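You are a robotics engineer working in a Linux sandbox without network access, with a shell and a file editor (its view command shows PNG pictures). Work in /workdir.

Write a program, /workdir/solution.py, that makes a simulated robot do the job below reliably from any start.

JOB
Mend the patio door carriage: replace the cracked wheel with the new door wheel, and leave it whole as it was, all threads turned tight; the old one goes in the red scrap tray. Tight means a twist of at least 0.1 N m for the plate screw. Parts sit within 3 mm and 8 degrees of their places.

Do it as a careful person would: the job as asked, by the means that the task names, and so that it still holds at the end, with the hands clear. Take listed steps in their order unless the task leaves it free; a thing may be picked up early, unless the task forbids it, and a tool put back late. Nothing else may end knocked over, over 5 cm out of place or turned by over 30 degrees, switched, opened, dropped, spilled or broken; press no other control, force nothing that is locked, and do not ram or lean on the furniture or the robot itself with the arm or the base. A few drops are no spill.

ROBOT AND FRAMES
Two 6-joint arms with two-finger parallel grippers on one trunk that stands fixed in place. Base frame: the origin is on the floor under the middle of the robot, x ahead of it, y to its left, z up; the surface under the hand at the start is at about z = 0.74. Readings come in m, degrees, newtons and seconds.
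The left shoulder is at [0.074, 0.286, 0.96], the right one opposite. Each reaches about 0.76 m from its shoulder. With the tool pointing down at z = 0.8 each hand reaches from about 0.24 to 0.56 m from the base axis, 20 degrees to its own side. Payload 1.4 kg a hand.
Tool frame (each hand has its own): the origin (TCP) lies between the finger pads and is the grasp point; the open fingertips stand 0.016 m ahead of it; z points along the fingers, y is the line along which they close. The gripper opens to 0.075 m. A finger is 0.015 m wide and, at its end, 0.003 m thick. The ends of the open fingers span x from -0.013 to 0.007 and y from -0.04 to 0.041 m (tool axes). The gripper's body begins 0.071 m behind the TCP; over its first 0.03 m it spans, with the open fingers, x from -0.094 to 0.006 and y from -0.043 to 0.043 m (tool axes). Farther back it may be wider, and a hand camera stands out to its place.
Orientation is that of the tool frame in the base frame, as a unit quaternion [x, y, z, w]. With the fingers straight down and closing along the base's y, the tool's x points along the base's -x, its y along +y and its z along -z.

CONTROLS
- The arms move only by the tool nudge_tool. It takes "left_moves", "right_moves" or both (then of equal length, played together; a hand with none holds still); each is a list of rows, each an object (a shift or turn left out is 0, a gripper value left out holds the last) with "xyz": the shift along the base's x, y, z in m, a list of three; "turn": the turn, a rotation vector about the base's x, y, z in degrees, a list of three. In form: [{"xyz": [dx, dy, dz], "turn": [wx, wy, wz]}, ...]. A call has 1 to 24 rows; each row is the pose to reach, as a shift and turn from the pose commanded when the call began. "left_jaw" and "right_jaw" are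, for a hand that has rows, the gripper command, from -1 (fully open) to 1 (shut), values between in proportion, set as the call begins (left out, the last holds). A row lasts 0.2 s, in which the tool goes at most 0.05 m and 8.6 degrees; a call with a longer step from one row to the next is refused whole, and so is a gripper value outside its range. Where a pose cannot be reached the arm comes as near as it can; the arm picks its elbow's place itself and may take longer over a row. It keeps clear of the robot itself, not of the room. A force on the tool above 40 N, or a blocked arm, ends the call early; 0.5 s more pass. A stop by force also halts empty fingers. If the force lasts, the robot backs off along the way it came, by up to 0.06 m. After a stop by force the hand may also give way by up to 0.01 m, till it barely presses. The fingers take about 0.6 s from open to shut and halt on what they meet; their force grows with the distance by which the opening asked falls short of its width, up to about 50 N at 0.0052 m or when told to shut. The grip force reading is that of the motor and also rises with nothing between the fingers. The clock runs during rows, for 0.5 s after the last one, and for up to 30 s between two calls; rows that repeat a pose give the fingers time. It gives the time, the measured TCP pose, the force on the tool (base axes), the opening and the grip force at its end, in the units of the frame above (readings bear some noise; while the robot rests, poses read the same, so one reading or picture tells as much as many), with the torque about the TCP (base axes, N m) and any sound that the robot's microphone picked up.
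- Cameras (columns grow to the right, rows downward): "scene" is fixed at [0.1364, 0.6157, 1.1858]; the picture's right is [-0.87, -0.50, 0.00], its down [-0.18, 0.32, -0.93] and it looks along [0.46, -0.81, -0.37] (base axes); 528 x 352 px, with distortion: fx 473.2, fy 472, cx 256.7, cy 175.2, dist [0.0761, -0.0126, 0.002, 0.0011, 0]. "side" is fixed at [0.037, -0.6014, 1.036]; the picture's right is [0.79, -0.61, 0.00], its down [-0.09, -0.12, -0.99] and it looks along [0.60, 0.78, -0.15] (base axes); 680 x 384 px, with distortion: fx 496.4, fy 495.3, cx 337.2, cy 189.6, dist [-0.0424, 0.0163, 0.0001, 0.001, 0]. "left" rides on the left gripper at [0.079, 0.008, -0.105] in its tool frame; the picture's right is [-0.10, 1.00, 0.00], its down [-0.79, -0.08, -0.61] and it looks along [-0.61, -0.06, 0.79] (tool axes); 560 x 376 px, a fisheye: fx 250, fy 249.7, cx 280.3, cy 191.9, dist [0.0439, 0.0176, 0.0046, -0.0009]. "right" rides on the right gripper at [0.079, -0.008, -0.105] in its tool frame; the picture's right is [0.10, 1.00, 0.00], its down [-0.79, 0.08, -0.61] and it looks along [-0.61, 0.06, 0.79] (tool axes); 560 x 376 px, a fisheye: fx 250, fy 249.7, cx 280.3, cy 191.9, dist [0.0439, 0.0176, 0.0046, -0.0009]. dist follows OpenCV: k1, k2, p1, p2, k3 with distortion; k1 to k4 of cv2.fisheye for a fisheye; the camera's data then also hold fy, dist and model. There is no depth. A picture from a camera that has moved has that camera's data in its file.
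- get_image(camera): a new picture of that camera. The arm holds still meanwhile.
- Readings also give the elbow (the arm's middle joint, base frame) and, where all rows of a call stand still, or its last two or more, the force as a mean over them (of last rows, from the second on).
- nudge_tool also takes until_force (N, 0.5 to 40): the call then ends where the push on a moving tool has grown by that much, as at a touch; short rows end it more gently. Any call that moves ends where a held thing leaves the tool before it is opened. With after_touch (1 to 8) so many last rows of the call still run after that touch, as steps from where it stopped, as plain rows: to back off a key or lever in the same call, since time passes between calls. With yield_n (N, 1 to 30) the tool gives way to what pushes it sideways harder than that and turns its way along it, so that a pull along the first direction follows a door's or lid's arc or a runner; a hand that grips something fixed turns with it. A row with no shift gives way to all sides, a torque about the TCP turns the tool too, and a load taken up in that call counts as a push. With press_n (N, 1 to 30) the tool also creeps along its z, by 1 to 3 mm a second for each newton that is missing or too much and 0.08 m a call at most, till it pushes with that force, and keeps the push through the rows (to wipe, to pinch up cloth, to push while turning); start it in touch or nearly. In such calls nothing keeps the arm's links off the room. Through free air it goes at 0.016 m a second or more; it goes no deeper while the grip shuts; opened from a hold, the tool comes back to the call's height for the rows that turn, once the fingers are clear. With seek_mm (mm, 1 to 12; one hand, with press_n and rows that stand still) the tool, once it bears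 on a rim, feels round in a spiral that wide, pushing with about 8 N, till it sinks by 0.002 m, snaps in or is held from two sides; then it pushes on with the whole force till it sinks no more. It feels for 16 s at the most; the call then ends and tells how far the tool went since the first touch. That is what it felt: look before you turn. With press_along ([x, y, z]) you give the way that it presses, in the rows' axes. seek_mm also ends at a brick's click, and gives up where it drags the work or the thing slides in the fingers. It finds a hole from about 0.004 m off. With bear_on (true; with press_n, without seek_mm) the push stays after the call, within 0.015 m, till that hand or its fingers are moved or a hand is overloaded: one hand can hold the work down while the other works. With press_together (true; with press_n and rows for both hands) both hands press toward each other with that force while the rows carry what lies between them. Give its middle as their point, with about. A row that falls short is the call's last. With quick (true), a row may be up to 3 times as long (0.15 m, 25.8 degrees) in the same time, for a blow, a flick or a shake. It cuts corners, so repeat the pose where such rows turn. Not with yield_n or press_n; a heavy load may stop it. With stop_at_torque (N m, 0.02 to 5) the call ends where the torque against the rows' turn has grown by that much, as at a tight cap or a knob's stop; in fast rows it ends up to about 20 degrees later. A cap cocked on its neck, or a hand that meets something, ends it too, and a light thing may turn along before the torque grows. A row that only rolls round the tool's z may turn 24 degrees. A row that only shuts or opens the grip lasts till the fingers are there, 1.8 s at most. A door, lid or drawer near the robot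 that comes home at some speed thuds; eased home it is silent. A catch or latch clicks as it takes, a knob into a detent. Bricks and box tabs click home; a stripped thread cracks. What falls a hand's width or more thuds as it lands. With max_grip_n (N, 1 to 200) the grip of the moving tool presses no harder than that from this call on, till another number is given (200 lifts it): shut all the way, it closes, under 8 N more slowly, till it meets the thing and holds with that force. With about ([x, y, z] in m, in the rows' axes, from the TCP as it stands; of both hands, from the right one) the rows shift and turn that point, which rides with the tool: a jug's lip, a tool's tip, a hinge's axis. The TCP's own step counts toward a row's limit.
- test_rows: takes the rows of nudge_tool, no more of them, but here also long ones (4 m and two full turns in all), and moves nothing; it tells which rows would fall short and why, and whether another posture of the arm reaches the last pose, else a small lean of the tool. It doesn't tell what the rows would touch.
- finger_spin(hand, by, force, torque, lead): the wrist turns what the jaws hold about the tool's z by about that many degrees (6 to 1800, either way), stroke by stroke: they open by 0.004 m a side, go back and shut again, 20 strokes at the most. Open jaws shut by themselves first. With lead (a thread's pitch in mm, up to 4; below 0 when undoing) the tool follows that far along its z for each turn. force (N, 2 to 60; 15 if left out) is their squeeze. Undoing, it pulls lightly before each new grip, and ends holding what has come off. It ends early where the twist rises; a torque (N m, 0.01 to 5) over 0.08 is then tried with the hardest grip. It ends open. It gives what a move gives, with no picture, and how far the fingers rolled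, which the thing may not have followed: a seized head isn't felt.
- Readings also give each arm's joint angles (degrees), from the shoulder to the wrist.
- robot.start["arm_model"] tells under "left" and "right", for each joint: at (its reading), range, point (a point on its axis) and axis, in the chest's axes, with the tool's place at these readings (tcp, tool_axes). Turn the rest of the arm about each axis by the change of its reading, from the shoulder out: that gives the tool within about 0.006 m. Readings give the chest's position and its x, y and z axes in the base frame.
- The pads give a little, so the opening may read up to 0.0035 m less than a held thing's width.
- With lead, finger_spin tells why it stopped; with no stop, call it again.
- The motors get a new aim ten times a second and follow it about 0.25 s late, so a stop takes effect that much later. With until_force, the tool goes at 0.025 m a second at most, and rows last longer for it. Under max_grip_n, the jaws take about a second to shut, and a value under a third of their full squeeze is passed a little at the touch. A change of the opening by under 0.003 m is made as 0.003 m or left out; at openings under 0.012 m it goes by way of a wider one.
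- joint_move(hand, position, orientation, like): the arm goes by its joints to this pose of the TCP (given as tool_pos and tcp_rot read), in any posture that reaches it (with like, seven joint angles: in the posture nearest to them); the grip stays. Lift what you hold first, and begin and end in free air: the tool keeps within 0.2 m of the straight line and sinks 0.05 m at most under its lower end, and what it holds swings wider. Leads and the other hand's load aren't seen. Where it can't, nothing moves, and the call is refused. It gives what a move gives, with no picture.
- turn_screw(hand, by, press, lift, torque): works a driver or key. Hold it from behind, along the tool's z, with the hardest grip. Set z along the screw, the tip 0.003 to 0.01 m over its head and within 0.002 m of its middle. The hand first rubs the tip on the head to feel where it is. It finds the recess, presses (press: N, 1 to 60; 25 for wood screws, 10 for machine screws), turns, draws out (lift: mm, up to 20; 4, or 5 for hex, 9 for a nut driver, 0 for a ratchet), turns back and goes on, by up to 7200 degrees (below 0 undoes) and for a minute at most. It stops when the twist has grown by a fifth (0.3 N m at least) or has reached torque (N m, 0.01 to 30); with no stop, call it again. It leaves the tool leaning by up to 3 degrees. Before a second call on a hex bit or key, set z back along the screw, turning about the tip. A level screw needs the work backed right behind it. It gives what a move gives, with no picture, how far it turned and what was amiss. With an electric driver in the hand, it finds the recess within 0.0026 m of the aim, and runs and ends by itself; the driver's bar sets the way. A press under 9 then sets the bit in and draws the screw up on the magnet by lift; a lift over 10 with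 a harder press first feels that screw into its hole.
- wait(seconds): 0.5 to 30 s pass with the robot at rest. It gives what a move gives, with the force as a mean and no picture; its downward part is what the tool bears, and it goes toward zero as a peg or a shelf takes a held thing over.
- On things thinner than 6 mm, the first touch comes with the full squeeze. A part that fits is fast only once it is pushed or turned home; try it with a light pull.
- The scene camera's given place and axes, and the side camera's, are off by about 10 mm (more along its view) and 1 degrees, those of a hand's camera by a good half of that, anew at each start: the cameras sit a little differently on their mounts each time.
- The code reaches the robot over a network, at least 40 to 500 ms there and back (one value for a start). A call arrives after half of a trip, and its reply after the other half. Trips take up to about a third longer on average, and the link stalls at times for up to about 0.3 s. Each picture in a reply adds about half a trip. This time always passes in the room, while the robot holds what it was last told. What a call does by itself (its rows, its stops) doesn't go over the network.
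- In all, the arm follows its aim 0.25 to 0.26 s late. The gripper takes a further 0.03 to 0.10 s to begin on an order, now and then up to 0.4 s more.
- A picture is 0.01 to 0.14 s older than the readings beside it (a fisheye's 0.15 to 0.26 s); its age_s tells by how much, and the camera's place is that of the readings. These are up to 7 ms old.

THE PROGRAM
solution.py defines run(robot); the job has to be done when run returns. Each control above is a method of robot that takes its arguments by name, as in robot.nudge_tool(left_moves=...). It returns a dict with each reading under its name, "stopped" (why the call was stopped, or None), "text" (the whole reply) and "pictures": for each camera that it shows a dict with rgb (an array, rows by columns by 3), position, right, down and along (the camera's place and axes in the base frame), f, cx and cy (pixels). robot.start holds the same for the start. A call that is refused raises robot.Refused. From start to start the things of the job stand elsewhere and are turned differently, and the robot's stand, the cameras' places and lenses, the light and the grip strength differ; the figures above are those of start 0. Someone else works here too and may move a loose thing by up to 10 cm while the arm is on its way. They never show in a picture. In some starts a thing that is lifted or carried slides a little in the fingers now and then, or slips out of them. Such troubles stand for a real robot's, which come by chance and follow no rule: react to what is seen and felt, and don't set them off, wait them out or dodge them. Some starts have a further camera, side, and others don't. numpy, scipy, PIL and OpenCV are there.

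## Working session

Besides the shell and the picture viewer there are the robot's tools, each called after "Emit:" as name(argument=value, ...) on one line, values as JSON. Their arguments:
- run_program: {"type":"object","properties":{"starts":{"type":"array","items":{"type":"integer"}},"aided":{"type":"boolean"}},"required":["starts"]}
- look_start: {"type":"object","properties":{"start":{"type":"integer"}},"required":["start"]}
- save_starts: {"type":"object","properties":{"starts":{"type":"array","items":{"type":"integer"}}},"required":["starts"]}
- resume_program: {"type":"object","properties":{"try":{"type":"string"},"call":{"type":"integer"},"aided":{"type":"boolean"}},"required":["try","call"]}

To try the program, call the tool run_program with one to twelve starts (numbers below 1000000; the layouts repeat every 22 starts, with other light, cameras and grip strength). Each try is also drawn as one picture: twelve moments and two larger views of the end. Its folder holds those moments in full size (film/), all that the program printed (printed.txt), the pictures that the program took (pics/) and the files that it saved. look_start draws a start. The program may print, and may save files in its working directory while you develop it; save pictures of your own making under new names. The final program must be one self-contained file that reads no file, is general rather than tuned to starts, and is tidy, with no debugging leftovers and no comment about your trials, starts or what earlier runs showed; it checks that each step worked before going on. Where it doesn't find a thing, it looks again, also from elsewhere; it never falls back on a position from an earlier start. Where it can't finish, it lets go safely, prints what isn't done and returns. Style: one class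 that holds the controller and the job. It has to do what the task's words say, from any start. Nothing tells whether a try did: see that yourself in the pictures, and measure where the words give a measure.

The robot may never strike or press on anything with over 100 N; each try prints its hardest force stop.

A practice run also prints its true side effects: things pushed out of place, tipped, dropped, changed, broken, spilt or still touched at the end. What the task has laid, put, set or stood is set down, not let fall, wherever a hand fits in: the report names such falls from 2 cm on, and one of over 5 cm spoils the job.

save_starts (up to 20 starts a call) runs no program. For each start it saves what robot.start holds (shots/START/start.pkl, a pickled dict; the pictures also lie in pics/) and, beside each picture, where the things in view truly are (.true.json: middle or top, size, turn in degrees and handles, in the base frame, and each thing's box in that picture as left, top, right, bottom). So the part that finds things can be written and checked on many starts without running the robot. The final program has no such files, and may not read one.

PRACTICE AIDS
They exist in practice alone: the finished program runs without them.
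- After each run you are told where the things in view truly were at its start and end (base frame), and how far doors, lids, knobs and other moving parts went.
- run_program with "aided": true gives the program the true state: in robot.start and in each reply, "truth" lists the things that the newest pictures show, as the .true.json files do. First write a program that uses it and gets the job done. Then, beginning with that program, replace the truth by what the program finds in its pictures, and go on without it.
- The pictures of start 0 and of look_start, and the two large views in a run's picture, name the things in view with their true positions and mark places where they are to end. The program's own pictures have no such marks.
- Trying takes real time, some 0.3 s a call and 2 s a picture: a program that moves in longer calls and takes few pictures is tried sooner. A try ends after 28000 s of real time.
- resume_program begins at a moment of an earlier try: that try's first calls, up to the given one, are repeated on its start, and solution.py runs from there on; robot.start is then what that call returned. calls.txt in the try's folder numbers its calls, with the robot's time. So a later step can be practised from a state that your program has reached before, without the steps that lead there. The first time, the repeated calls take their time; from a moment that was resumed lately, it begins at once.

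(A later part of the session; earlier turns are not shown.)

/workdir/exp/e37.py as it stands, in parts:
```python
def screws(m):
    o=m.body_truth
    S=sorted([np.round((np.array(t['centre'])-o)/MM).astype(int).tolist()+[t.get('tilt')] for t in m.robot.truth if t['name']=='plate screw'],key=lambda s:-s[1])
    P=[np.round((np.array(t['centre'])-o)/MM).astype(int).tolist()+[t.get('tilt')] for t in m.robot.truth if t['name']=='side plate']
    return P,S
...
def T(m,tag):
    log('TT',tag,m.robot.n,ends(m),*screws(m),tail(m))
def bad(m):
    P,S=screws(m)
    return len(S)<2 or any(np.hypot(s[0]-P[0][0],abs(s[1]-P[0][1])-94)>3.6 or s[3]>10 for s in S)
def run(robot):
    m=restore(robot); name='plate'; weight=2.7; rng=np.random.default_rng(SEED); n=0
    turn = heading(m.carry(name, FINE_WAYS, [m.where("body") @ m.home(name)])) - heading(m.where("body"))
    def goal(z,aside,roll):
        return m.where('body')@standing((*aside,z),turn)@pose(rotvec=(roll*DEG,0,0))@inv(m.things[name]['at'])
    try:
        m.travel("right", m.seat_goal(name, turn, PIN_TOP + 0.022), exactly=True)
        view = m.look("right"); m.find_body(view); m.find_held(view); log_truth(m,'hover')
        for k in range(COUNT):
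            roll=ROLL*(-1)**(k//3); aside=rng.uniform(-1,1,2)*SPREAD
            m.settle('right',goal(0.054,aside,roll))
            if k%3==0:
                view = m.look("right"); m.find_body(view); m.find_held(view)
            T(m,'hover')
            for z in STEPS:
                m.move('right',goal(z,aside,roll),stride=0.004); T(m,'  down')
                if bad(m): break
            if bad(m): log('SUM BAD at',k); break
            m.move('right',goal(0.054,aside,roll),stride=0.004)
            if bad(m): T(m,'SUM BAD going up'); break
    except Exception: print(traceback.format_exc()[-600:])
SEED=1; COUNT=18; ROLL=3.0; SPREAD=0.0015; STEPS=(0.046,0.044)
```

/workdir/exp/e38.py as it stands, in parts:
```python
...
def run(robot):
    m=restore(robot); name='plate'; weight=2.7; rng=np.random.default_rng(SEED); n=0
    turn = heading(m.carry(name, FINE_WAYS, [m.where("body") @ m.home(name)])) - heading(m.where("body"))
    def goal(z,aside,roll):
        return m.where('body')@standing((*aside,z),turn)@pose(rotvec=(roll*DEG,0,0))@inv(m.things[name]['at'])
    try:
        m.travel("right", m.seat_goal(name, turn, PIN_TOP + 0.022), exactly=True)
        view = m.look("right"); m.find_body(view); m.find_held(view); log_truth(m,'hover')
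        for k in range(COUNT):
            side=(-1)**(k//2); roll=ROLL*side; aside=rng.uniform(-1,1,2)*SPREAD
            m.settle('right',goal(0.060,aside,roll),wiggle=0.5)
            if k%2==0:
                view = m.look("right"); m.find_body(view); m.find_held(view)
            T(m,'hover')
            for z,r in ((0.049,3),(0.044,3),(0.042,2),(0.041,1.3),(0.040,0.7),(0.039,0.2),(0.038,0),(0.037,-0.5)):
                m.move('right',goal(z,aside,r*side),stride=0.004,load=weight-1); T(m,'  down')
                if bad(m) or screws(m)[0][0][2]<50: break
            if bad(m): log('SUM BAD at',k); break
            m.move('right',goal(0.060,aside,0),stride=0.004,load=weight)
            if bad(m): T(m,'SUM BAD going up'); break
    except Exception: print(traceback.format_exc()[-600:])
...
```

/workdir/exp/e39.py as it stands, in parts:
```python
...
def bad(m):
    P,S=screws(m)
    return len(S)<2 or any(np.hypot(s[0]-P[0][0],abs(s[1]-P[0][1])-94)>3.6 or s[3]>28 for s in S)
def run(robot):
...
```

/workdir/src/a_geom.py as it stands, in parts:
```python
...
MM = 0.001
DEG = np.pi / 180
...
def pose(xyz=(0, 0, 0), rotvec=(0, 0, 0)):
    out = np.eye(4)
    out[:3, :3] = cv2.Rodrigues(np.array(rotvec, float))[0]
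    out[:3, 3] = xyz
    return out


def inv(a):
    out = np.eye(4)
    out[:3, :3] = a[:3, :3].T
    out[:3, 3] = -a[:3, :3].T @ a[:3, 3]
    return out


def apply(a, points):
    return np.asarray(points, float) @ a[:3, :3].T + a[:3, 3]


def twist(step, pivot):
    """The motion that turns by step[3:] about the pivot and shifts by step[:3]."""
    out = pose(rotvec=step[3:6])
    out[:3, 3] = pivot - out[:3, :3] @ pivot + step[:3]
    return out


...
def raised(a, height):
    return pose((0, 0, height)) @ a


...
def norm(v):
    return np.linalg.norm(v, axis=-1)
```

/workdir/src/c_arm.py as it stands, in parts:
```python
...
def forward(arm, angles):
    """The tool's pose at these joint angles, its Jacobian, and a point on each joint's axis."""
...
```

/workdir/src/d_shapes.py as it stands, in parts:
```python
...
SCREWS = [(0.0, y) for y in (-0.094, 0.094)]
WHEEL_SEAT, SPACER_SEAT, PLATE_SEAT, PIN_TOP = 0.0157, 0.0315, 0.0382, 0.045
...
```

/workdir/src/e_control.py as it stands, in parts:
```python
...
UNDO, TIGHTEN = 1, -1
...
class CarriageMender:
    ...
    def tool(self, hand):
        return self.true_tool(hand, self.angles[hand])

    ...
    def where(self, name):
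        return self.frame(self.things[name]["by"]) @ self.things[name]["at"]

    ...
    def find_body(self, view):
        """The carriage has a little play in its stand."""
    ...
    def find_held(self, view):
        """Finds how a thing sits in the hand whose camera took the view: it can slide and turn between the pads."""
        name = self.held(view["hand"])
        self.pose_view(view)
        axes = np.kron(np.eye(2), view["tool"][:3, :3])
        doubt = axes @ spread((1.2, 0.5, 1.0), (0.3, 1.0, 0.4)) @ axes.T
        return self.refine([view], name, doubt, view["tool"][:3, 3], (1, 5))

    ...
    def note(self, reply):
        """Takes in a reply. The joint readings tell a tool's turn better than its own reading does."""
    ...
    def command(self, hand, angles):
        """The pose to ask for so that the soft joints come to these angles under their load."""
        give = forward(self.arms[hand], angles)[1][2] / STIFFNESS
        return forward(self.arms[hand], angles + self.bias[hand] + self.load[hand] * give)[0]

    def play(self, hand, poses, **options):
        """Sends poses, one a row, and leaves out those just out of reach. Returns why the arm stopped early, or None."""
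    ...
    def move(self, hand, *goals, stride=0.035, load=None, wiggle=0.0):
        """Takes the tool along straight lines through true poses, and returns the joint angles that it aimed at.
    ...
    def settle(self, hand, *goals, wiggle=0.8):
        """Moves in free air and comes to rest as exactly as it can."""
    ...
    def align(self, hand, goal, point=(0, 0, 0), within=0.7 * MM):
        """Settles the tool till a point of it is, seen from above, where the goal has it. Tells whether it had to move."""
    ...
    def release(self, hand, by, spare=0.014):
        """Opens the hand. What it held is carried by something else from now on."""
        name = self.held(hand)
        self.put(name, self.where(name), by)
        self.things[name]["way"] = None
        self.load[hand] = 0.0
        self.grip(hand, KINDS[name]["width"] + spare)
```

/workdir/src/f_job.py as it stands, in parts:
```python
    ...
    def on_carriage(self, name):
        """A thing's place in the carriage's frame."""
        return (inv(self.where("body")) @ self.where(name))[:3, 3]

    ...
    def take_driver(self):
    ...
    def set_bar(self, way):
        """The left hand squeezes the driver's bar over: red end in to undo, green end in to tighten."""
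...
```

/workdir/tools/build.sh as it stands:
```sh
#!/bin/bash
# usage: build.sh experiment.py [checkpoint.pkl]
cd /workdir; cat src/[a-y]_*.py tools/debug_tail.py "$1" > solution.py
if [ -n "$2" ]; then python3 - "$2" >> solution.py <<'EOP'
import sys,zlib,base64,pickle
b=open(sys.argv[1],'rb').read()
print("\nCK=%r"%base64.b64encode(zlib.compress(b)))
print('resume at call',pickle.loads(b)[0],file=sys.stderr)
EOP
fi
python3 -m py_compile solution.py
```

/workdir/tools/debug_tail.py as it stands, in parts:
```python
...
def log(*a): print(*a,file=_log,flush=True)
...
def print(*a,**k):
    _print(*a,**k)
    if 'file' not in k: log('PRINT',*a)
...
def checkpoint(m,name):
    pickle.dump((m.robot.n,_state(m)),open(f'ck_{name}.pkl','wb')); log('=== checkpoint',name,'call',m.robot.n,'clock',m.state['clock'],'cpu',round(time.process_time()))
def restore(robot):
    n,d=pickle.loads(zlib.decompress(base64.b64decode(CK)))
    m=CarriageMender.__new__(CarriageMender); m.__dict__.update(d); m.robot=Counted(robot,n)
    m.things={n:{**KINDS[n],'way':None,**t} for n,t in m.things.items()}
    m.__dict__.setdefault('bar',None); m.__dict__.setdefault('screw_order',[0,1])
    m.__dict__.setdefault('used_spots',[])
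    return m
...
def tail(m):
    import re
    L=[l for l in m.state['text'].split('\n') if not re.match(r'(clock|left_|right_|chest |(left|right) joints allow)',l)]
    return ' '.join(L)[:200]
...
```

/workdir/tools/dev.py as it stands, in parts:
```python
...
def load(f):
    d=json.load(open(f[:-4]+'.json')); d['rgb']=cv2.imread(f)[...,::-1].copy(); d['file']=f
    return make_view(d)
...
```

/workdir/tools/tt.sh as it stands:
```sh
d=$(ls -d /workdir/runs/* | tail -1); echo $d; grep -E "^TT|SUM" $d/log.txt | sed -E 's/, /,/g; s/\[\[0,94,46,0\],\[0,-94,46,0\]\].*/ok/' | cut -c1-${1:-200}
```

```bash
cd /workdir; tools/tt.sh
```

```text
/workdir/runs/076_start64
TT 0.03 0.006 0.06 0 [[0.4,1.1,64.5],[-0.0,1.2,63.5]]
TT 0.03 0.006 0.06 0 [[-0.1,-0.1,62.3],[-0.4,-0.1,61.7]]
TT 0.03 0.006 0.06 0 [[0.4,0.2,61.8],[-0.1,0.2,61.0]]
TT 0.03 0.006 0.06 0 [[-0.9,-1.2,61.7],[-1.5,-1.2,61.5]]
TT 0.03 0.006 0.06 0.001 [[1.4,0.5,63.7],[0.9,0.5,62.9]]
TT 0.03 0.006 0.06 0.001 [[1.7,0.6,63.2],[1.2,0.6,62.7]]
TT 0.03 0.006 0.056 0 [[-1.0,0.7,57.9],[-1.1,0.7,57.8]]
TT 0.03 0.006 0.052 0 [[1.4,1.0,56.1],[1.2,1.0,54.9]]
TT 0.03 0.006 0.052 0 [[1.3,0.6,57.5],[0.9,0.6,56.5]]
TT 0.03 0.012 0.06 0 [[0.6,0.7,62.9],[0.3,0.7,62.3]]
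TT 0.03 0.012 0.06 0 [[-1.0,-0.4,59.5],[-1.2,-0.4,59.5]]
TT 0.03 0.012 0.06 0 [[-0.3,0.6,62.9],[-0.4,0.6,62.5]]
TT 0.03 0.012 0.06 0 [[0.9,0.5,64.1],[0.4,0.5,63.3]]
TT 0.03 0.012 0.06 0.001 [[1.9,1.3,64.9],[1.6,1.3,63.7]]
TT 0.03 0.012 0.06 0.001 [[1.1,0.8,63.6],[0.7,0.8,62.6]]
TT 0.03 0.012 0.056 0 [[-0.2,0.1,59.3],[-0.3,0.1,58.7]]
TT 0.03 0.012 0.052 0 [[1.6,0.9,57.3],[1.1,0.9,56.0]]
TT 0.03 0.012 0.052 0 [[1.0,0.9,57.9],[0.8,0.9,56.7]]
TT 0.04 0.025 0.06 0 [[0.5,0.4,63.0],[0.2,0.4,62.4]]
TT 0.04 0.025 0.06 0 [[1.7,0.7,64.0],[1.2,0.7,63.0]]
TT 0.04 0.025 0.06 0 [[-0.8,-0.2,60.9],[-1.0,-0.2,60.7]]
TT 0.04 0.025 0.06 0 [[0.5,0.2,63.0],[0.0,0.2,62.2]]
TT 0.04 0.025 0.06 0.001 [[1.9,0.7,64.7],[1.5,0.7,63.7]]
TT 0.04 0.025 0.06 0.001 [[2.3,1.3,63.9],[1.8,1.3,62.9]]
TT 0.04 0.025 0.056 0 [[1.5,-0.0,58.0],[1.0,-0.0,57.2]]
TT 0.04 0.025 0.052 0 [[0.5,0.3,54.9],[0.4,0.3,54.1]]
TT 0.04 0.025 0.052 0 [[2.7,1.8,58.9],[2.3,1.8,57.5]]
```

```bash
cd /workdir; cat src/c_arm.py; sed -n 1,85p src/a_geom.py | grep -A6 "^def \(twist\|moved\|gap\|pose\)"; python3 - <<'E'
import re,ast,numpy as np,glob
D=[];S=[]
for f in ['runs/071_start64','runs/073_start64']:
    for l in open(f+'/log.txt'):
        if l.startswith('TT'):
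            q=re.findall(r'\[\[.*?\]\]',l); e,p,s=map(ast.literal_eval,q[:3])
            D.append(np.array(p[0][:3])-np.mean(e,0))
print(np.mean(D,0),np.std(D,0),len(D))
E
```

```text
# ---------------------------------------------------------------- arms

BENT = 36 * DEG  # with a straighter elbow an arm is unsteady


def make_arm(start, hand):
    """The chain of an arm's six joints, in the base frame, from the robot's own description."""
    model = start["arm_model"][hand]
    chest = pose(start["chest position"])
    chest[:3, :3] = np.array(start["chest axes"]).T
    used = [k for k, axis in enumerate(model["axis"]) if any(axis)]
    tool = pose(model["tcp"], Rotation.from_matrix(np.array(model["tool_axes"]).T).as_rotvec())
    return {"points": apply(chest, model["point"])[used], "axes": unit(np.array(model["axis"])[used] @ chest[:3, :3].T),
            "home": np.radians(model["at"])[used], "range": np.radians(model["range"])[used], "tool": chest @ tool,
            "used": used}


def forward(arm, angles):
    """The tool's pose at these joint angles, its Jacobian, and a point on each joint's axis."""
    carry, axes, points = np.eye(4), [], []
    for point, axis, turn in zip(arm["points"], arm["axes"], angles - arm["home"]):
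        axes.append(carry[:3, :3] @ axis)
        points.append(apply(carry, point))
        carry = carry @ twist(np.concatenate([np.zeros(3), axis * turn]), point)
    tool, axes, points = carry @ arm["tool"], np.array(axes), np.array(points)
    return tool, np.hstack([np.cross(axes, tool[:3, 3] - points), axes]).T, points


def solve(arm, goal, near=None, least_bend=BENT - 8 * DEG):
    """Joint angles for a tool pose, or for the nearest one."""
    angles = arm["home"].copy() if near is None else near
    low, high = arm["range"].T.copy()
    low[2] = least_bend
    weights = np.array([1, 1, 1, 0.15, 0.15, 0.15])
    for _ in range(25 if near is None else 8):
        tool, jacobian, _ = forward(arm, angles)
        error, jacobian = gap(goal, tool) * weights, jacobian * weights[:, None]
        for _ in range(2):
            change = np.linalg.solve(jacobian.T @ jacobian + 1e-6 * np.eye(6), jacobian.T @ error)
            jacobian = jacobian * ~((angles <= low) & (change < 0) | (angles >= high) & (change > 0))
        if norm(change) < 1e-5:
            break
        angles = (angles + change * min(1.0, 0.5 / np.abs(change).max())).clip(low, high)
    return angles


def joint_room(arm, angles):
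    """The least room in degrees that a joint has left. The arm keeps off the trunk and keeps its elbow bent."""
    low, high = arm["range"].T.copy()
    low[2], high[0], high[2] = BENT, 66 * DEG, 148 * DEG
    return (np.minimum(angles - low, high - angles) * (1, 1, 0.5, 1, 1, 1)).min() / DEG
def pose(xyz=(0, 0, 0), rotvec=(0, 0, 0)):
    out = np.eye(4)
    out[:3, :3] = cv2.Rodrigues(np.array(rotvec, float))[0]
    out[:3, 3] = xyz
    return out


--
def twist(step, pivot):
    """The motion that turns by step[3:] about the pivot and shifts by step[:3]."""
    out = pose(rotvec=step[3:6])
    out[:3, 3] = pivot - out[:3, :3] @ pivot + step[:3]
    return out


def gap(to, start):
    """Shift and rotation vector from one pose to another."""
    turn = Rotation.from_matrix(to[:3, :3] @ start[:3, :3].T).as_rotvec()
    return np.concatenate([to[:3, 3] - start[:3, 3], turn])


def moved(a, step):
    return twist(np.asarray(step, float), a[:3, 3]) @ a


def raised(a, height):
    return pose((0, 0, height)) @ a

[ 0.48068182 -0.2125      9.35625   ] [0.51103904 0.73070833 0.49725454] 88
```

```bash
cd /workdir; python3 - <<'E'
s=open('exp/e37.py').read()
s=s.replace("or s[3]>10 for s in S","or s[3]>28 for s in S")
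s=s.replace("def run(robot):",'''def swung(m,at,rise):
    _,jacobian,points=forward(m.arms['right'],m.angles['right'])
    return twist(np.r_[0,0,0,jacobian[3:,1]*rise/jacobian[2,1]],points[1])@at
def crossing(m,z=0.0435):
    at=inv(m.where('body'))@swung(m,m.where('plate'),z-m.on_carriage('plate')[2])
    return (apply(at,[(*xy,0) for xy in SCREWS[::-1]])[:,:2]-SCREWS[::-1])+BIAS
def run(robot):''')
a=s.index("        for k in range(COUNT):"); b=s.index("    except Exception")
s=s[:a]+'''        for k in range(COUNT):
            want=rng.uniform(-1,1,2)*SPREAD; tries=0
            for look in range(2):
                for _ in range(8):
                    if (look or _) and norm(crossing(m)-want).max()<(0.35 if look else 0.7)*MM: break
                    m.settle('right',swung(m,goal(0.0435,want-BIAS,0),0.010)); tries+=1
                if not look:
                    view = m.look("right"); m.find_body(view); m.find_held(view)
            before=(tries,np.round(crossing(m)/MM,1).tolist(),round(m.on_carriage('plate')[2]/MM),screws(m)[1])
            if bad(m): T(m,'SUM BAD hovering'); break
            drop=m.on_carriage('plate')[2]-PLATE_SEAT+0.005; start=m.sent['right']
            m.play('right',[swung(m,start,-drop*p) for p in (0.25,0.5,0.75,1,1)])
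            log('TT',k,m.robot.n,*before,'->',np.round(m.on_carriage('plate')/MM,1).tolist(),*screws(m),m.state['right_wrist_force'],tail(m))
            if bad(m): log('SUM BAD at',k); break
            n+=screws(m)[0][0][2]<52
            m.play('right',[swung(m,start,-drop*p) for p in (0.75,0.5,0.25,0,-0.25,-0.25)])
            if bad(m): T(m,'SUM BAD going up'); break
        log('SUM good',n)
'''+s[b:]
s=s.replace('COUNT=18','COUNT=25').replace('SPREAD=0.0015','SPREAD=0.0; BIAS=np.array([0.5,-0.2])*MM')
open('exp/e41.py','w').write(s)
E
tools/build.sh exp/e41.py runs/066_start64/ck_09.pkl
```

```text
resume at call 283
```

Emit:
resume_program(try="runs/066_start64", call=283, aided=true)

```text
start 64: the program ran to its end; ended at 673 s after 22 calls; force stops 0; side effects: bog cover is still touched; picture: runs/077_start64/film.png
truly, at the start (base frame, m): door wheel middle [0.513, 0.181, 0.748], turned -84.0 degrees; door wheel middle [0.484, -0.04, 0.764], turned -90.0 degrees; side plate middle [0.49, 0.0, 0.788], turned -90.0 degrees; plate screw middle [0.49, 0.094, 0.782], turned -90.0 degrees; plate screw middle [0.49, -0.094, 0.782], turned -90.0 degrees; cracked wheel middle [0.484, 0.04, 0.764], turned -90.0 degrees; red scrap tray top [0.606, 0.066, 0.744], turned 90.0 degrees; electric cross screwdriver middle [0.558, -0.268, 0.899], turned -81.0 degrees; carriage body middle [0.49, 0.0, 0.767], turned -90.0 degrees; way bar (green end pushed in: it drives in; red: o middle [0.553, -0.268, 0.848], slid to 0.005 (shut -0.005, open 0.005); electric cross screwdriver shaft middle [0.558, -0.268, 0.795], turned to -0.0 degrees (shut 0.0, open 360.0); tool block middle [0.559, -0.268, 0.775], turned -81.0 degrees; scrap tray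 middle [0.606, 0.066, 0.754], turned 0.0 degrees
truly, at the end (base frame, m): door wheel middle [0.484, 0.04, 0.764], turned -146.0 degrees; spacer ring middle [0.483, 0.039, 0.775], turned -91.0 degrees; door wheel middle [0.484, -0.04, 0.764], turned -90.0 degrees; spacer ring middle [0.484, -0.04, 0.775], turned -90.0 degrees; side plate middle [0.49, -0.001, 0.792], turned -90.0 degrees; plate screw middle [0.49, 0.094, 0.786], turned 104.0 degrees; plate screw middle [0.495, -0.091, 0.787], turned -2.0 degrees; cracked wheel middle [0.608, 0.064, 0.752], turned -143.0 degrees; red scrap tray top [0.606, 0.066, 0.744], turned 90.0 degrees; carriage body middle [0.49, 0.0, 0.767], turned -90.0 degrees; scrap tray middle [0.606, 0.066, 0.754], turned 0.0 degrees; electric cross screwdriver shaft middle [0.558, -0.267, 0.795], turned to 10196.3 degrees (shut 0.0, open 360.0); tool block middle [0.558, -0.268, 0.775], turned -81.0 degrees; way bar (green end pushed in: it drives in; red: o middle [0.564, -0.266, 0.848], slid to -0.005 (shut -0.005, open 0.005); electric cross screwdriver middle [0.56, -0.266, 0.899], turned -81.0 degrees; leaflet middle [0.794, -0.073, 0.873], turned -91.0 degrees
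truly, parts that move: way bar (green end pushed in: it drives in; red: o slides from -5 (shut) to 5 (open) mm: 5 at the start, -5 to 5 on the way, -5 at the end; electric cross screwdriver shaft turns from 0 (shut) to 360 (open) degrees: -0 at the start, -0 to 10196.3 on the way, 10196.3 at the end
```

```bash
cd /workdir; tools/tt.sh
```

```text
/workdir/runs/077_start64
TT 0 299 2 [[0.2,0.2],[0.3,0.2]] 53 [[3,95,57,1],[4,-91,55,1]] -> [-1.7,0.0,38.2] [[-1,-1,48,0]] ok
TT 1 305 3 [[-0.3,0.1],[0.1,0.1]] 56 [[3,97,61,1],[4,-91,58,1]] -> [-1.0,-0.2,41.0] [[0,-1,51,1]] [[0,94,46,0],[5,-91,47,1]] [-1.3,-1.3,-2.1] 
SUM BAD at 1
SUM good 1
```

```bash
cd /workdir; python3 - <<'E'
s=open('exp/e37.py').read()
s=s.replace("or s[3]>10 for s in S","or s[3]>28 for s in S")
s=s.replace("pose(rotvec=(roll*DEG,0,0))@inv","pose((-0.006,0,0),(roll*DEG,PITCH*DEG,0))@pose((0.006,0,0))@inv")
s=s.replace("np.hypot(s[0]-P[0][0],abs(s[1]-P[0][1])-94)>3.6","np.hypot(s[0]-P[0][0]+0.1*PITCH,abs(s[1]-P[0][1])-94)>3.6")
a=s.index("        for k in range(COUNT):"); b=s.index("    except Exception")
s=s[:a]+'''        for k in range(COUNT):
            aside=AIM+rng.uniform(-1,1,2)*SPREAD
            if k%6==0:
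                m.settle('right',goal(0.060,aside,0))
                view = m.look("right"); m.find_body(view); m.find_held(view)
            m.align('right',goal(HOVER,aside,0),m.things[name]['at'][:3,3],1.0*MM)
            before=(screws(m)[1],)
            if bad(m): T(m,'SUM BAD hovering'); break
            m.move('right',goal(0.039,aside,0),stride=0.005,load=weight-1.5)
            log('TT',k,m.robot.n,*before,'->',*screws(m),tail(m))
            if bad(m): log('SUM BAD at',k); break
            n+=screws(m)[0][0][2]<53
            m.move('right',goal(0.056,AIM,0),stride=0.006,load=weight)
            if bad(m): T(m,'SUM BAD going up'); break
        log('SUM good',n)
'''+s[b:]
s=s.replace('COUNT=18','COUNT=30').replace('SPREAD=0.0015','SPREAD=0.0005; HOVER=0.053; PITCH=5; AIM=np.array([0.0,0])*MM')
open('exp/e42.py','w').write(s)
E
tools/build.sh exp/e42.py runs/066_start64/ck_09.pkl
```

```text
resume at call 283
```

Emit:
resume_program(try="runs/066_start64", call=283, aided=true)

```text
start 64: the program ran to its end; ended at 889 s after 98 calls; force stops 0; side effects: bog cover is still touched; picture: runs/078_start64/film.png
truly, at the start (base frame, m): door wheel middle [0.513, 0.181, 0.748], turned -84.0 degrees; door wheel middle [0.484, -0.04, 0.764], turned -90.0 degrees; side plate middle [0.49, 0.0, 0.788], turned -90.0 degrees; plate screw middle [0.49, 0.094, 0.782], turned -90.0 degrees; plate screw middle [0.49, -0.094, 0.782], turned -90.0 degrees; cracked wheel middle [0.484, 0.04, 0.764], turned -90.0 degrees; red scrap tray top [0.606, 0.066, 0.744], turned 90.0 degrees; electric cross screwdriver middle [0.558, -0.268, 0.899], turned -81.0 degrees; carriage body middle [0.49, 0.0, 0.767], turned -90.0 degrees; way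 bar (green end pushed in: it drives in; red: o middle [0.553, -0.268, 0.848], slid to 0.005 (shut -0.005, open 0.005); electric cross screwdriver shaft middle [0.558, -0.268, 0.795], turned to -0.0 degrees (shut 0.0, open 360.0); tool block middle [0.559, -0.268, 0.775], turned -81.0 degrees; scrap tray middle [0.606, 0.066, 0.754], turned 0.0 degrees
truly, at the end (base frame, m): door wheel middle [0.484, 0.039, 0.764], turned -145.0 degrees; spacer ring middle [0.484, 0.039, 0.775], turned -85.0 degrees; door wheel middle [0.484, -0.041, 0.764], turned -89.0 degrees; spacer ring middle [0.484, -0.041, 0.775], turned -88.0 degrees; side plate middle [0.489, -0.001, 0.802], turned -91.0 degrees; plate screw middle [0.488, 0.094, 0.797], turned -168.0 degrees; plate screw middle [0.488, -0.094, 0.794], turned 89.0 degrees; cracked wheel middle [0.608, 0.064, 0.752], turned -143.0 degrees; red scrap tray top [0.606, 0.066, 0.744], turned 90.0 degrees; carriage body middle [0.49, 0.0, 0.767], turned -90.0 degrees; scrap tray middle [0.606, 0.066, 0.754], turned 0.0 degrees; electric cross screwdriver shaft middle [0.558, -0.267, 0.795], turned to 10196.3 degrees (shut 0.0, open 360.0); way bar (green end pushed in: it drives in; red: o middle [0.564, -0.266, 0.848], slid to -0.005 (shut -0.005, open 0.005); tool block middle [0.558, -0.268, 0.775], turned -81.0 degrees; electric cross screwdriver middle [0.56, -0.266, 0.899], turned -81.0 degrees; leaflet middle [0.794, -0.073, 0.873], turned -91.0 degrees
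truly, parts that move: way bar (green end pushed in: it drives in; red: o slides from -5 (shut) to 5 (open) mm: 5 at the start, -5 to 5 on the way, -5 at the end; electric cross screwdriver shaft turns from 0 (shut) to 360 (open) degrees: -0 at the start, -0 to 10196.3 on the way, 10196.3 at the end
Traceback (most recent call last):
  File "solution.py", line 1870, in run
    m.align('right',goal(HOVER,aside,0),m.things[name]['at'][:3,3],1.0*MM)
    ~~~~~~~^^^^^^^^^^^^^^^^^^^^^^^^^^^^^^^^^^^^^^^^^^^^^^^^^^^^^^^^^^^^^^^
  File "solution.py", line 1072, in align
    raise Trouble("the hand doesn't get to its place")
<run_path>.Trouble: the hand doesn't get to its place
```

```bash
cd /workdir; tools/tt.sh
```

```text
/workdir/runs/078_start64
TT 0 300 [[2,96,57,5],[2,-92,58,5]] -> [[0,0,49,4]] ok
TT 1 306 [[0,95,60,3],[0,-93,59,3]] -> [[1,0,49,3]] ok
TT 2 309 [[1,95,55,3],[0,-93,54,3]] -> [[1,0,49,3]] ok
TT 3 315 [[2,94,58,3],[1,-94,57,3]] -> [[0,-1,49,3]] ok
TT 4 319 [[1,94,57,2],[1,-94,56,2]] -> [[0,-1,49,3]] ok
TT 5 323 [[0,94,56,3],[1,-93,55,3]] -> [[0,-1,49,3]] ok
TT 6 331 [[1,93,62,3],[2,-95,58,3]] -> [[0,-1,50,3]] ok
TT 7 334 [[1,92,57,3],[1,-95,54,3]] -> [[0,-1,51,4]] [[0,94,47,1],[0,-94,46,0]] 
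TT 8 337 [[1,93,60,3],[0,-95,56,3]] -> [[0,-1,50,3]] ok
TT 9 343 [[-1,92,56,3],[-2,-96,53,3]] -> [[0,-1,50,3]] ok
TT 10 350 [[-1,92,56,3],[-1,-96,54,3]] -> [[0,-1,50,3]] ok
TT 11 358 [[0,93,56,3],[-1,-95,53,3]] -> [[0,-1,50,3]] ok
TT 12 366 [[-1,94,60,3],[0,-95,57,3]] -> [[0,-1,50,3]] ok
TT 13 373 [[-2,93,56,3],[-1,-95,53,3]] -> [[1,-1,50,3]] ok
```

```bash
cd /workdir; python3 - <<'E'
s=open('exp/e42.py').read()
s=s.replace("if k%6==0:","if k%2==0:").replace("m.align('right',goal(HOVER,aside,0),m.things[name]['at'][:3,3],1.0*MM)","m.settle('right',goal(HOVER,aside,0))")
s=s.replace("                m.settle('right',goal(0.060,aside,0))\n","").replace("goal(0.039,aside,0),stride=0.005,load=weight-1.5","goal(0.040,aside,0),stride=0.005,load=weight-1.0")
s=s.replace('COUNT=30','COUNT=50').replace('SEED=1','SEED=2').replace('HOVER=0.053','HOVER=0.054')
open('exp/e42.py','w').write(s)
E
tools/build.sh exp/e42.py runs/066_start64/ck_09.pkl
```

```text
resume at call 283
```

Emit:
resume_program(try="runs/066_start64", call=283, aided=true)

```text
start 64: the program ran to its end; ended at 664 s after 18 calls; force stops 0; side effects: bog cover is still touched; picture: runs/079_start64/film.png
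truly, at the start (base frame, m): door wheel middle [0.513, 0.181, 0.748], turned -84.0 degrees; door wheel middle [0.484, -0.04, 0.764], turned -90.0 degrees; side plate middle [0.49, 0.0, 0.788], turned -90.0 degrees; plate screw middle [0.49, 0.094, 0.782], turned -90.0 degrees; plate screw middle [0.49, -0.094, 0.782], turned -90.0 degrees; cracked wheel middle [0.484, 0.04, 0.764], turned -90.0 degrees; red scrap tray top [0.606, 0.066, 0.744], turned 90.0 degrees; electric cross screwdriver middle [0.558, -0.268, 0.899], turned -81.0 degrees; carriage body middle [0.49, 0.0, 0.767], turned -90.0 degrees; way bar (green end pushed in: it drives in; red: o middle [0.553, -0.268, 0.848], slid to 0.005 (shut -0.005, open 0.005); electric cross screwdriver shaft middle [0.558, -0.268, 0.795], turned to -0.0 degrees (shut 0.0, open 360.0); tool block middle [0.559, -0.268, 0.775], turned -81.0 degrees; scrap tray middle [0.606, 0.066, 0.754], turned 0.0 degrees
truly, at the end (base frame, m): door wheel middle [0.485, 0.04, 0.764], turned -146.0 degrees; spacer ring middle [0.484, 0.039, 0.775], turned -91.0 degrees; door wheel middle [0.484, -0.04, 0.764], turned -90.0 degrees; spacer ring middle [0.484, -0.04, 0.775], turned -90.0 degrees; side plate middle [0.491, 0.0, 0.791], turned -90.0 degrees; plate screw middle [0.495, 0.09, 0.787], turned 73.0 degrees; plate screw middle [0.49, -0.094, 0.786], turned 13.0 degrees; cracked wheel middle [0.608, 0.064, 0.752], turned -143.0 degrees; red scrap tray top [0.606, 0.066, 0.744], turned 90.0 degrees; carriage body middle [0.49, 0.0, 0.767], turned -90.0 degrees; scrap tray middle [0.606, 0.066, 0.754], turned 0.0 degrees; electric cross screwdriver shaft middle [0.558, -0.267, 0.795], turned to 10196.3 degrees (shut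 0.0, open 360.0); tool block middle [0.558, -0.268, 0.775], turned -81.0 degrees; way bar (green end pushed in: it drives in; red: o middle [0.564, -0.266, 0.848], slid to -0.005 (shut -0.005, open 0.005); electric cross screwdriver middle [0.56, -0.266, 0.899], turned -81.0 degrees; leaflet middle [0.794, -0.073, 0.873], turned -91.0 degrees
truly, parts that move: way bar (green end pushed in: it drives in; red: o slides from -5 (shut) to 5 (open) mm: 5 at the start, -5 to 5 on the way, -5 at the end; electric cross screwdriver shaft turns from 0 (shut) to 360 (open) degrees: -0 at the start, -0 to 10196.3 on the way, 10196.3 at the end
```

```bash
cd /workdir; tools/tt.sh 130
```

```text
/workdir/runs/079_start64
TT 0 301 [[0,93,53,5],[0,-95,54,5]] -> [[1,0,51,5]] [[5,90,47,2],[0,-94,46,0]] 
SUM BAD at 0
SUM good 0
```

```bash
cd /workdir; ls runs/079_start64/v_* runs/077_start64/v_* runs/073_start64/v_* runs/069_start64/v_* | tr '\n' ' '; cat > tools/mkck.py <<'E'
import sys,pickle,glob
run,call=sys.argv[1],int(sys.argv[2])
n=max(k for k in (int(f.split('v_')[-1][:-4]) for f in glob.glob(run+'/v_*.pkl')) if k<=call)
pickle.dump((call,pickle.load(open(f'{run}/v_{n}.pkl','rb'))[1]),open(f'{run}/ck_c{call}.pkl','wb'))
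E
python3 tools/mkck.py runs/079_start64 301; python3 tools/mkck.py runs/077_start64 305;  python3 tools/mkck.py runs/073_start64 336; python3 tools/mkck.py runs/069_start64 341
cat > exp/e43.py <<'E'
def screws(m):
    o=m.body_truth
    S=sorted([np.round((np.array(t['centre'])-o)/MM).astype(int).tolist()+[t.get('tilt')] for t in m.robot.truth if t['name']=='plate screw'],key=lambda s:s[1])
    P=[np.round((np.array(t['centre'])-o)/MM).astype(int).tolist()+[t.get('tilt')] for t in m.robot.truth if t['name']=='side plate']
    B=[np.round((np.array(t['pivot'])-o)/MM).astype(int).tolist() for t in m.robot.truth if 'shaft' in t['name']]
    return P,S,B
def T(m,tag):
    log('TT',tag,m.robot.n,*screws(m),tail(m))
def run(robot):
    m=restore(robot); m.note(robot.start); m.sent['right']=m.command('right',m.angles['right'])
    try:
        m.look('right'); T(m,'start')
        here=m.tool('right')
        m.move('right',here,load=0.0); T(m,'unloaded')
        m.release('right','body',0.012); T(m,'released')
        m.move('right',raised(here,0.05),stride=0.008)
        m.look('right'); T(m,'clear')
        m.take_driver(); m.set_bar(TIGHTEN); T(m,'armed')
        checkpoint(m,'armed')
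    except Exception: print(traceback.format_exc()[-600:])
E
tools/build.sh exp/e43.py runs/079_start64/ck_c301.pkl
```

```text
runs/069_start64/v_286.pkl runs/069_start64/v_288.pkl runs/069_start64/v_294.pkl runs/069_start64/v_296.pkl runs/069_start64/v_298.pkl runs/069_start64/v_300.pkl runs/069_start64/v_302.pkl runs/069_start64/v_304.pkl runs/069_start64/v_306.pkl runs/069_start64/v_308.pkl runs/069_start64/v_310.pkl runs/069_start64/v_312.pkl runs/069_start64/v_320.pkl runs/069_start64/v_322.pkl runs/069_start64/v_324.pkl runs/069_start64/v_326.pkl runs/069_start64/v_328.pkl runs/069_start64/v_330.pkl runs/069_start64/v_332.pkl runs/069_start64/v_334.pkl runs/069_start64/v_336.pkl runs/073_start64/v_286.pkl runs/073_start64/v_288.pkl runs/073_start64/v_293.pkl runs/073_start64/v_295.pkl runs/073_start64/v_297.pkl runs/073_start64/v_313.pkl runs/073_start64/v_331.pkl runs/077_start64/v_286.pkl runs/077_start64/v_288.pkl runs/077_start64/v_293.pkl runs/077_start64/v_295.pkl runs/077_start64/v_298.pkl runs/077_start64/v_302.pkl runs/079_start64/v_286.pkl runs/079_start64/v_288.pkl runs/079_start64/v_296.pkl runs/079_start64/v_298.pkl runs/079_start64/v_299.pkl resume at call 301
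```

Emit:
resume_program(try="runs/079_start64", call=301, aided=true)

```text
start 64: the program ran to its end; ended at 733 s after 29 calls; force stops 0; side effects: bog block power is still touched; picture: runs/080_start64/film.png
truly, at the start (base frame, m): door wheel middle [0.513, 0.181, 0.748], turned -84.0 degrees; door wheel middle [0.484, -0.04, 0.764], turned -90.0 degrees; side plate middle [0.49, 0.0, 0.788], turned -90.0 degrees; plate screw middle [0.49, 0.094, 0.782], turned -90.0 degrees; plate screw middle [0.49, -0.094, 0.782], turned -90.0 degrees; cracked wheel middle [0.484, 0.04, 0.764], turned -90.0 degrees; red scrap tray top [0.606, 0.066, 0.744], turned 90.0 degrees; electric cross screwdriver middle [0.558, -0.268, 0.899], turned -81.0 degrees; carriage body middle [0.49, 0.0, 0.767], turned -90.0 degrees; way bar (green end pushed in: it drives in; red: o middle [0.553, -0.268, 0.848], slid to 0.005 (shut -0.005, open 0.005); electric cross screwdriver shaft middle [0.558, -0.268, 0.795], turned to -0.0 degrees (shut 0.0, open 360.0); tool block middle [0.559, -0.268, 0.775], turned -81.0 degrees; scrap tray middle [0.606, 0.066, 0.754], turned 0.0 degrees
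truly, at the end (base frame, m): door wheel middle [0.485, 0.04, 0.764], turned -146.0 degrees; spacer ring middle [0.484, 0.039, 0.775], turned -91.0 degrees; door wheel middle [0.484, -0.04, 0.764], turned -90.0 degrees; spacer ring middle [0.484, -0.04, 0.775], turned -90.0 degrees; side plate middle [0.49, 0.0, 0.79], turned -90.0 degrees; plate screw middle [0.493, 0.09, 0.787], turned 73.0 degrees; plate screw middle [0.49, -0.094, 0.786], turned 13.0 degrees; cracked wheel middle [0.608, 0.064, 0.752], turned -143.0 degrees; red scrap tray top [0.606, 0.066, 0.744], turned 90.0 degrees; electric cross screwdriver middle [0.432, -0.037, 1.011], turned -70.0 degrees; way bar (green end pushed in: it drives in; red: o middle [0.419, -0.02, 0.965], slid to 0.005 (shut -0.005, open 0.005); electric cross screwdriver shaft middle [0.414, 0.002, 0.917], turned to 10196.3 degrees (shut 0.0, open 360.0); carriage body middle [0.49, 0.0, 0.767], turned -90.0 degrees; scrap tray middle [0.606, 0.066, 0.754], turned 0.0 degrees; tool block middle [0.558, -0.268, 0.775], turned -81.0 degrees; leaflet middle [0.794, -0.073, 0.873], turned -91.0 degrees
truly, parts that move: way bar (green end pushed in: it drives in; red: o slides from -5 (shut) to 5 (open) mm: 5 at the start, -5 to 5 on the way, 5 at the end; electric cross screwdriver shaft turns from 0 (shut) to 360 (open) degrees: -0 at the start, -0 to 10196.3 on the way, 10196.3 at the end
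```

```bash
cd /workdir; tools/tt.sh 130
```

```text
/workdir/runs/080_start64
TT start 302 [[1,0,51,5]] [[0,-94,46,0],[5,90,47,2]] [[66,-268,6]] 
TT unloaded 303 [[1,0,51,5]] [[0,-94,46,0],[5,91,47,2]] [[66,-268,6]] 
TT released 304 [[0,0,50,1]] [[0,-94,46,0],[3,90,47,5]] [[66,-268,6]] 
TT clear 306 [[0,0,50,1]] [[0,-94,46,0],[3,90,47,5]] [[66,-268,6]] 
TT armed 330 [[0,0,50,1]] [[0,-94,46,0],[3,90,47,5]] [[-84,21,132]] 
```

```bash
cd /workdir; ls; ls runs | tail -8; wc -l src/*.py; cat exp/e43.py
```

```text
__pycache__
exp
final_v1.py
pics
runs
shots
solution.py
src
start0
tmp.png
tools
view
073_start64
074_start64
075_start64
076_start64
077_start64
078_start64
079_start64
080_start64
   85 src/a_geom.py
  285 src/b_vision.py
   52 src/c_arm.py
  172 src/d_shapes.py
  558 src/e_control.py
  625 src/f_job.py
 1777 total
def screws(m):
    o=m.body_truth
    S=sorted([np.round((np.array(t['centre'])-o)/MM).astype(int).tolist()+[t.get('tilt')] for t in m.robot.truth if t['name']=='plate screw'],key=lambda s:s[1])
    P=[np.round((np.array(t['centre'])-o)/MM).astype(int).tolist()+[t.get('tilt')] for t in m.robot.truth if t['name']=='side plate']
    B=[np.round((np.array(t['pivot'])-o)/MM).astype(int).tolist() for t in m.robot.truth if 'shaft' in t['name']]
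    return P,S,B
def T(m,tag):
    log('TT',tag,m.robot.n,*screws(m),tail(m))
def run(robot):
    m=restore(robot); m.note(robot.start); m.sent['right']=m.command('right',m.angles['right'])
    try:
        m.look('right'); T(m,'start')
        here=m.tool('right')
        m.move('right',here,load=0.0); T(m,'unloaded')
        m.release('right','body',0.012); T(m,'released')
        m.move('right',raised(here,0.05),stride=0.008)
        m.look('right'); T(m,'clear')
        m.take_driver(); m.set_bar(TIGHTEN); T(m,'armed')
        checkpoint(m,'armed')
    except Exception: print(traceback.format_exc()[-600:])
```

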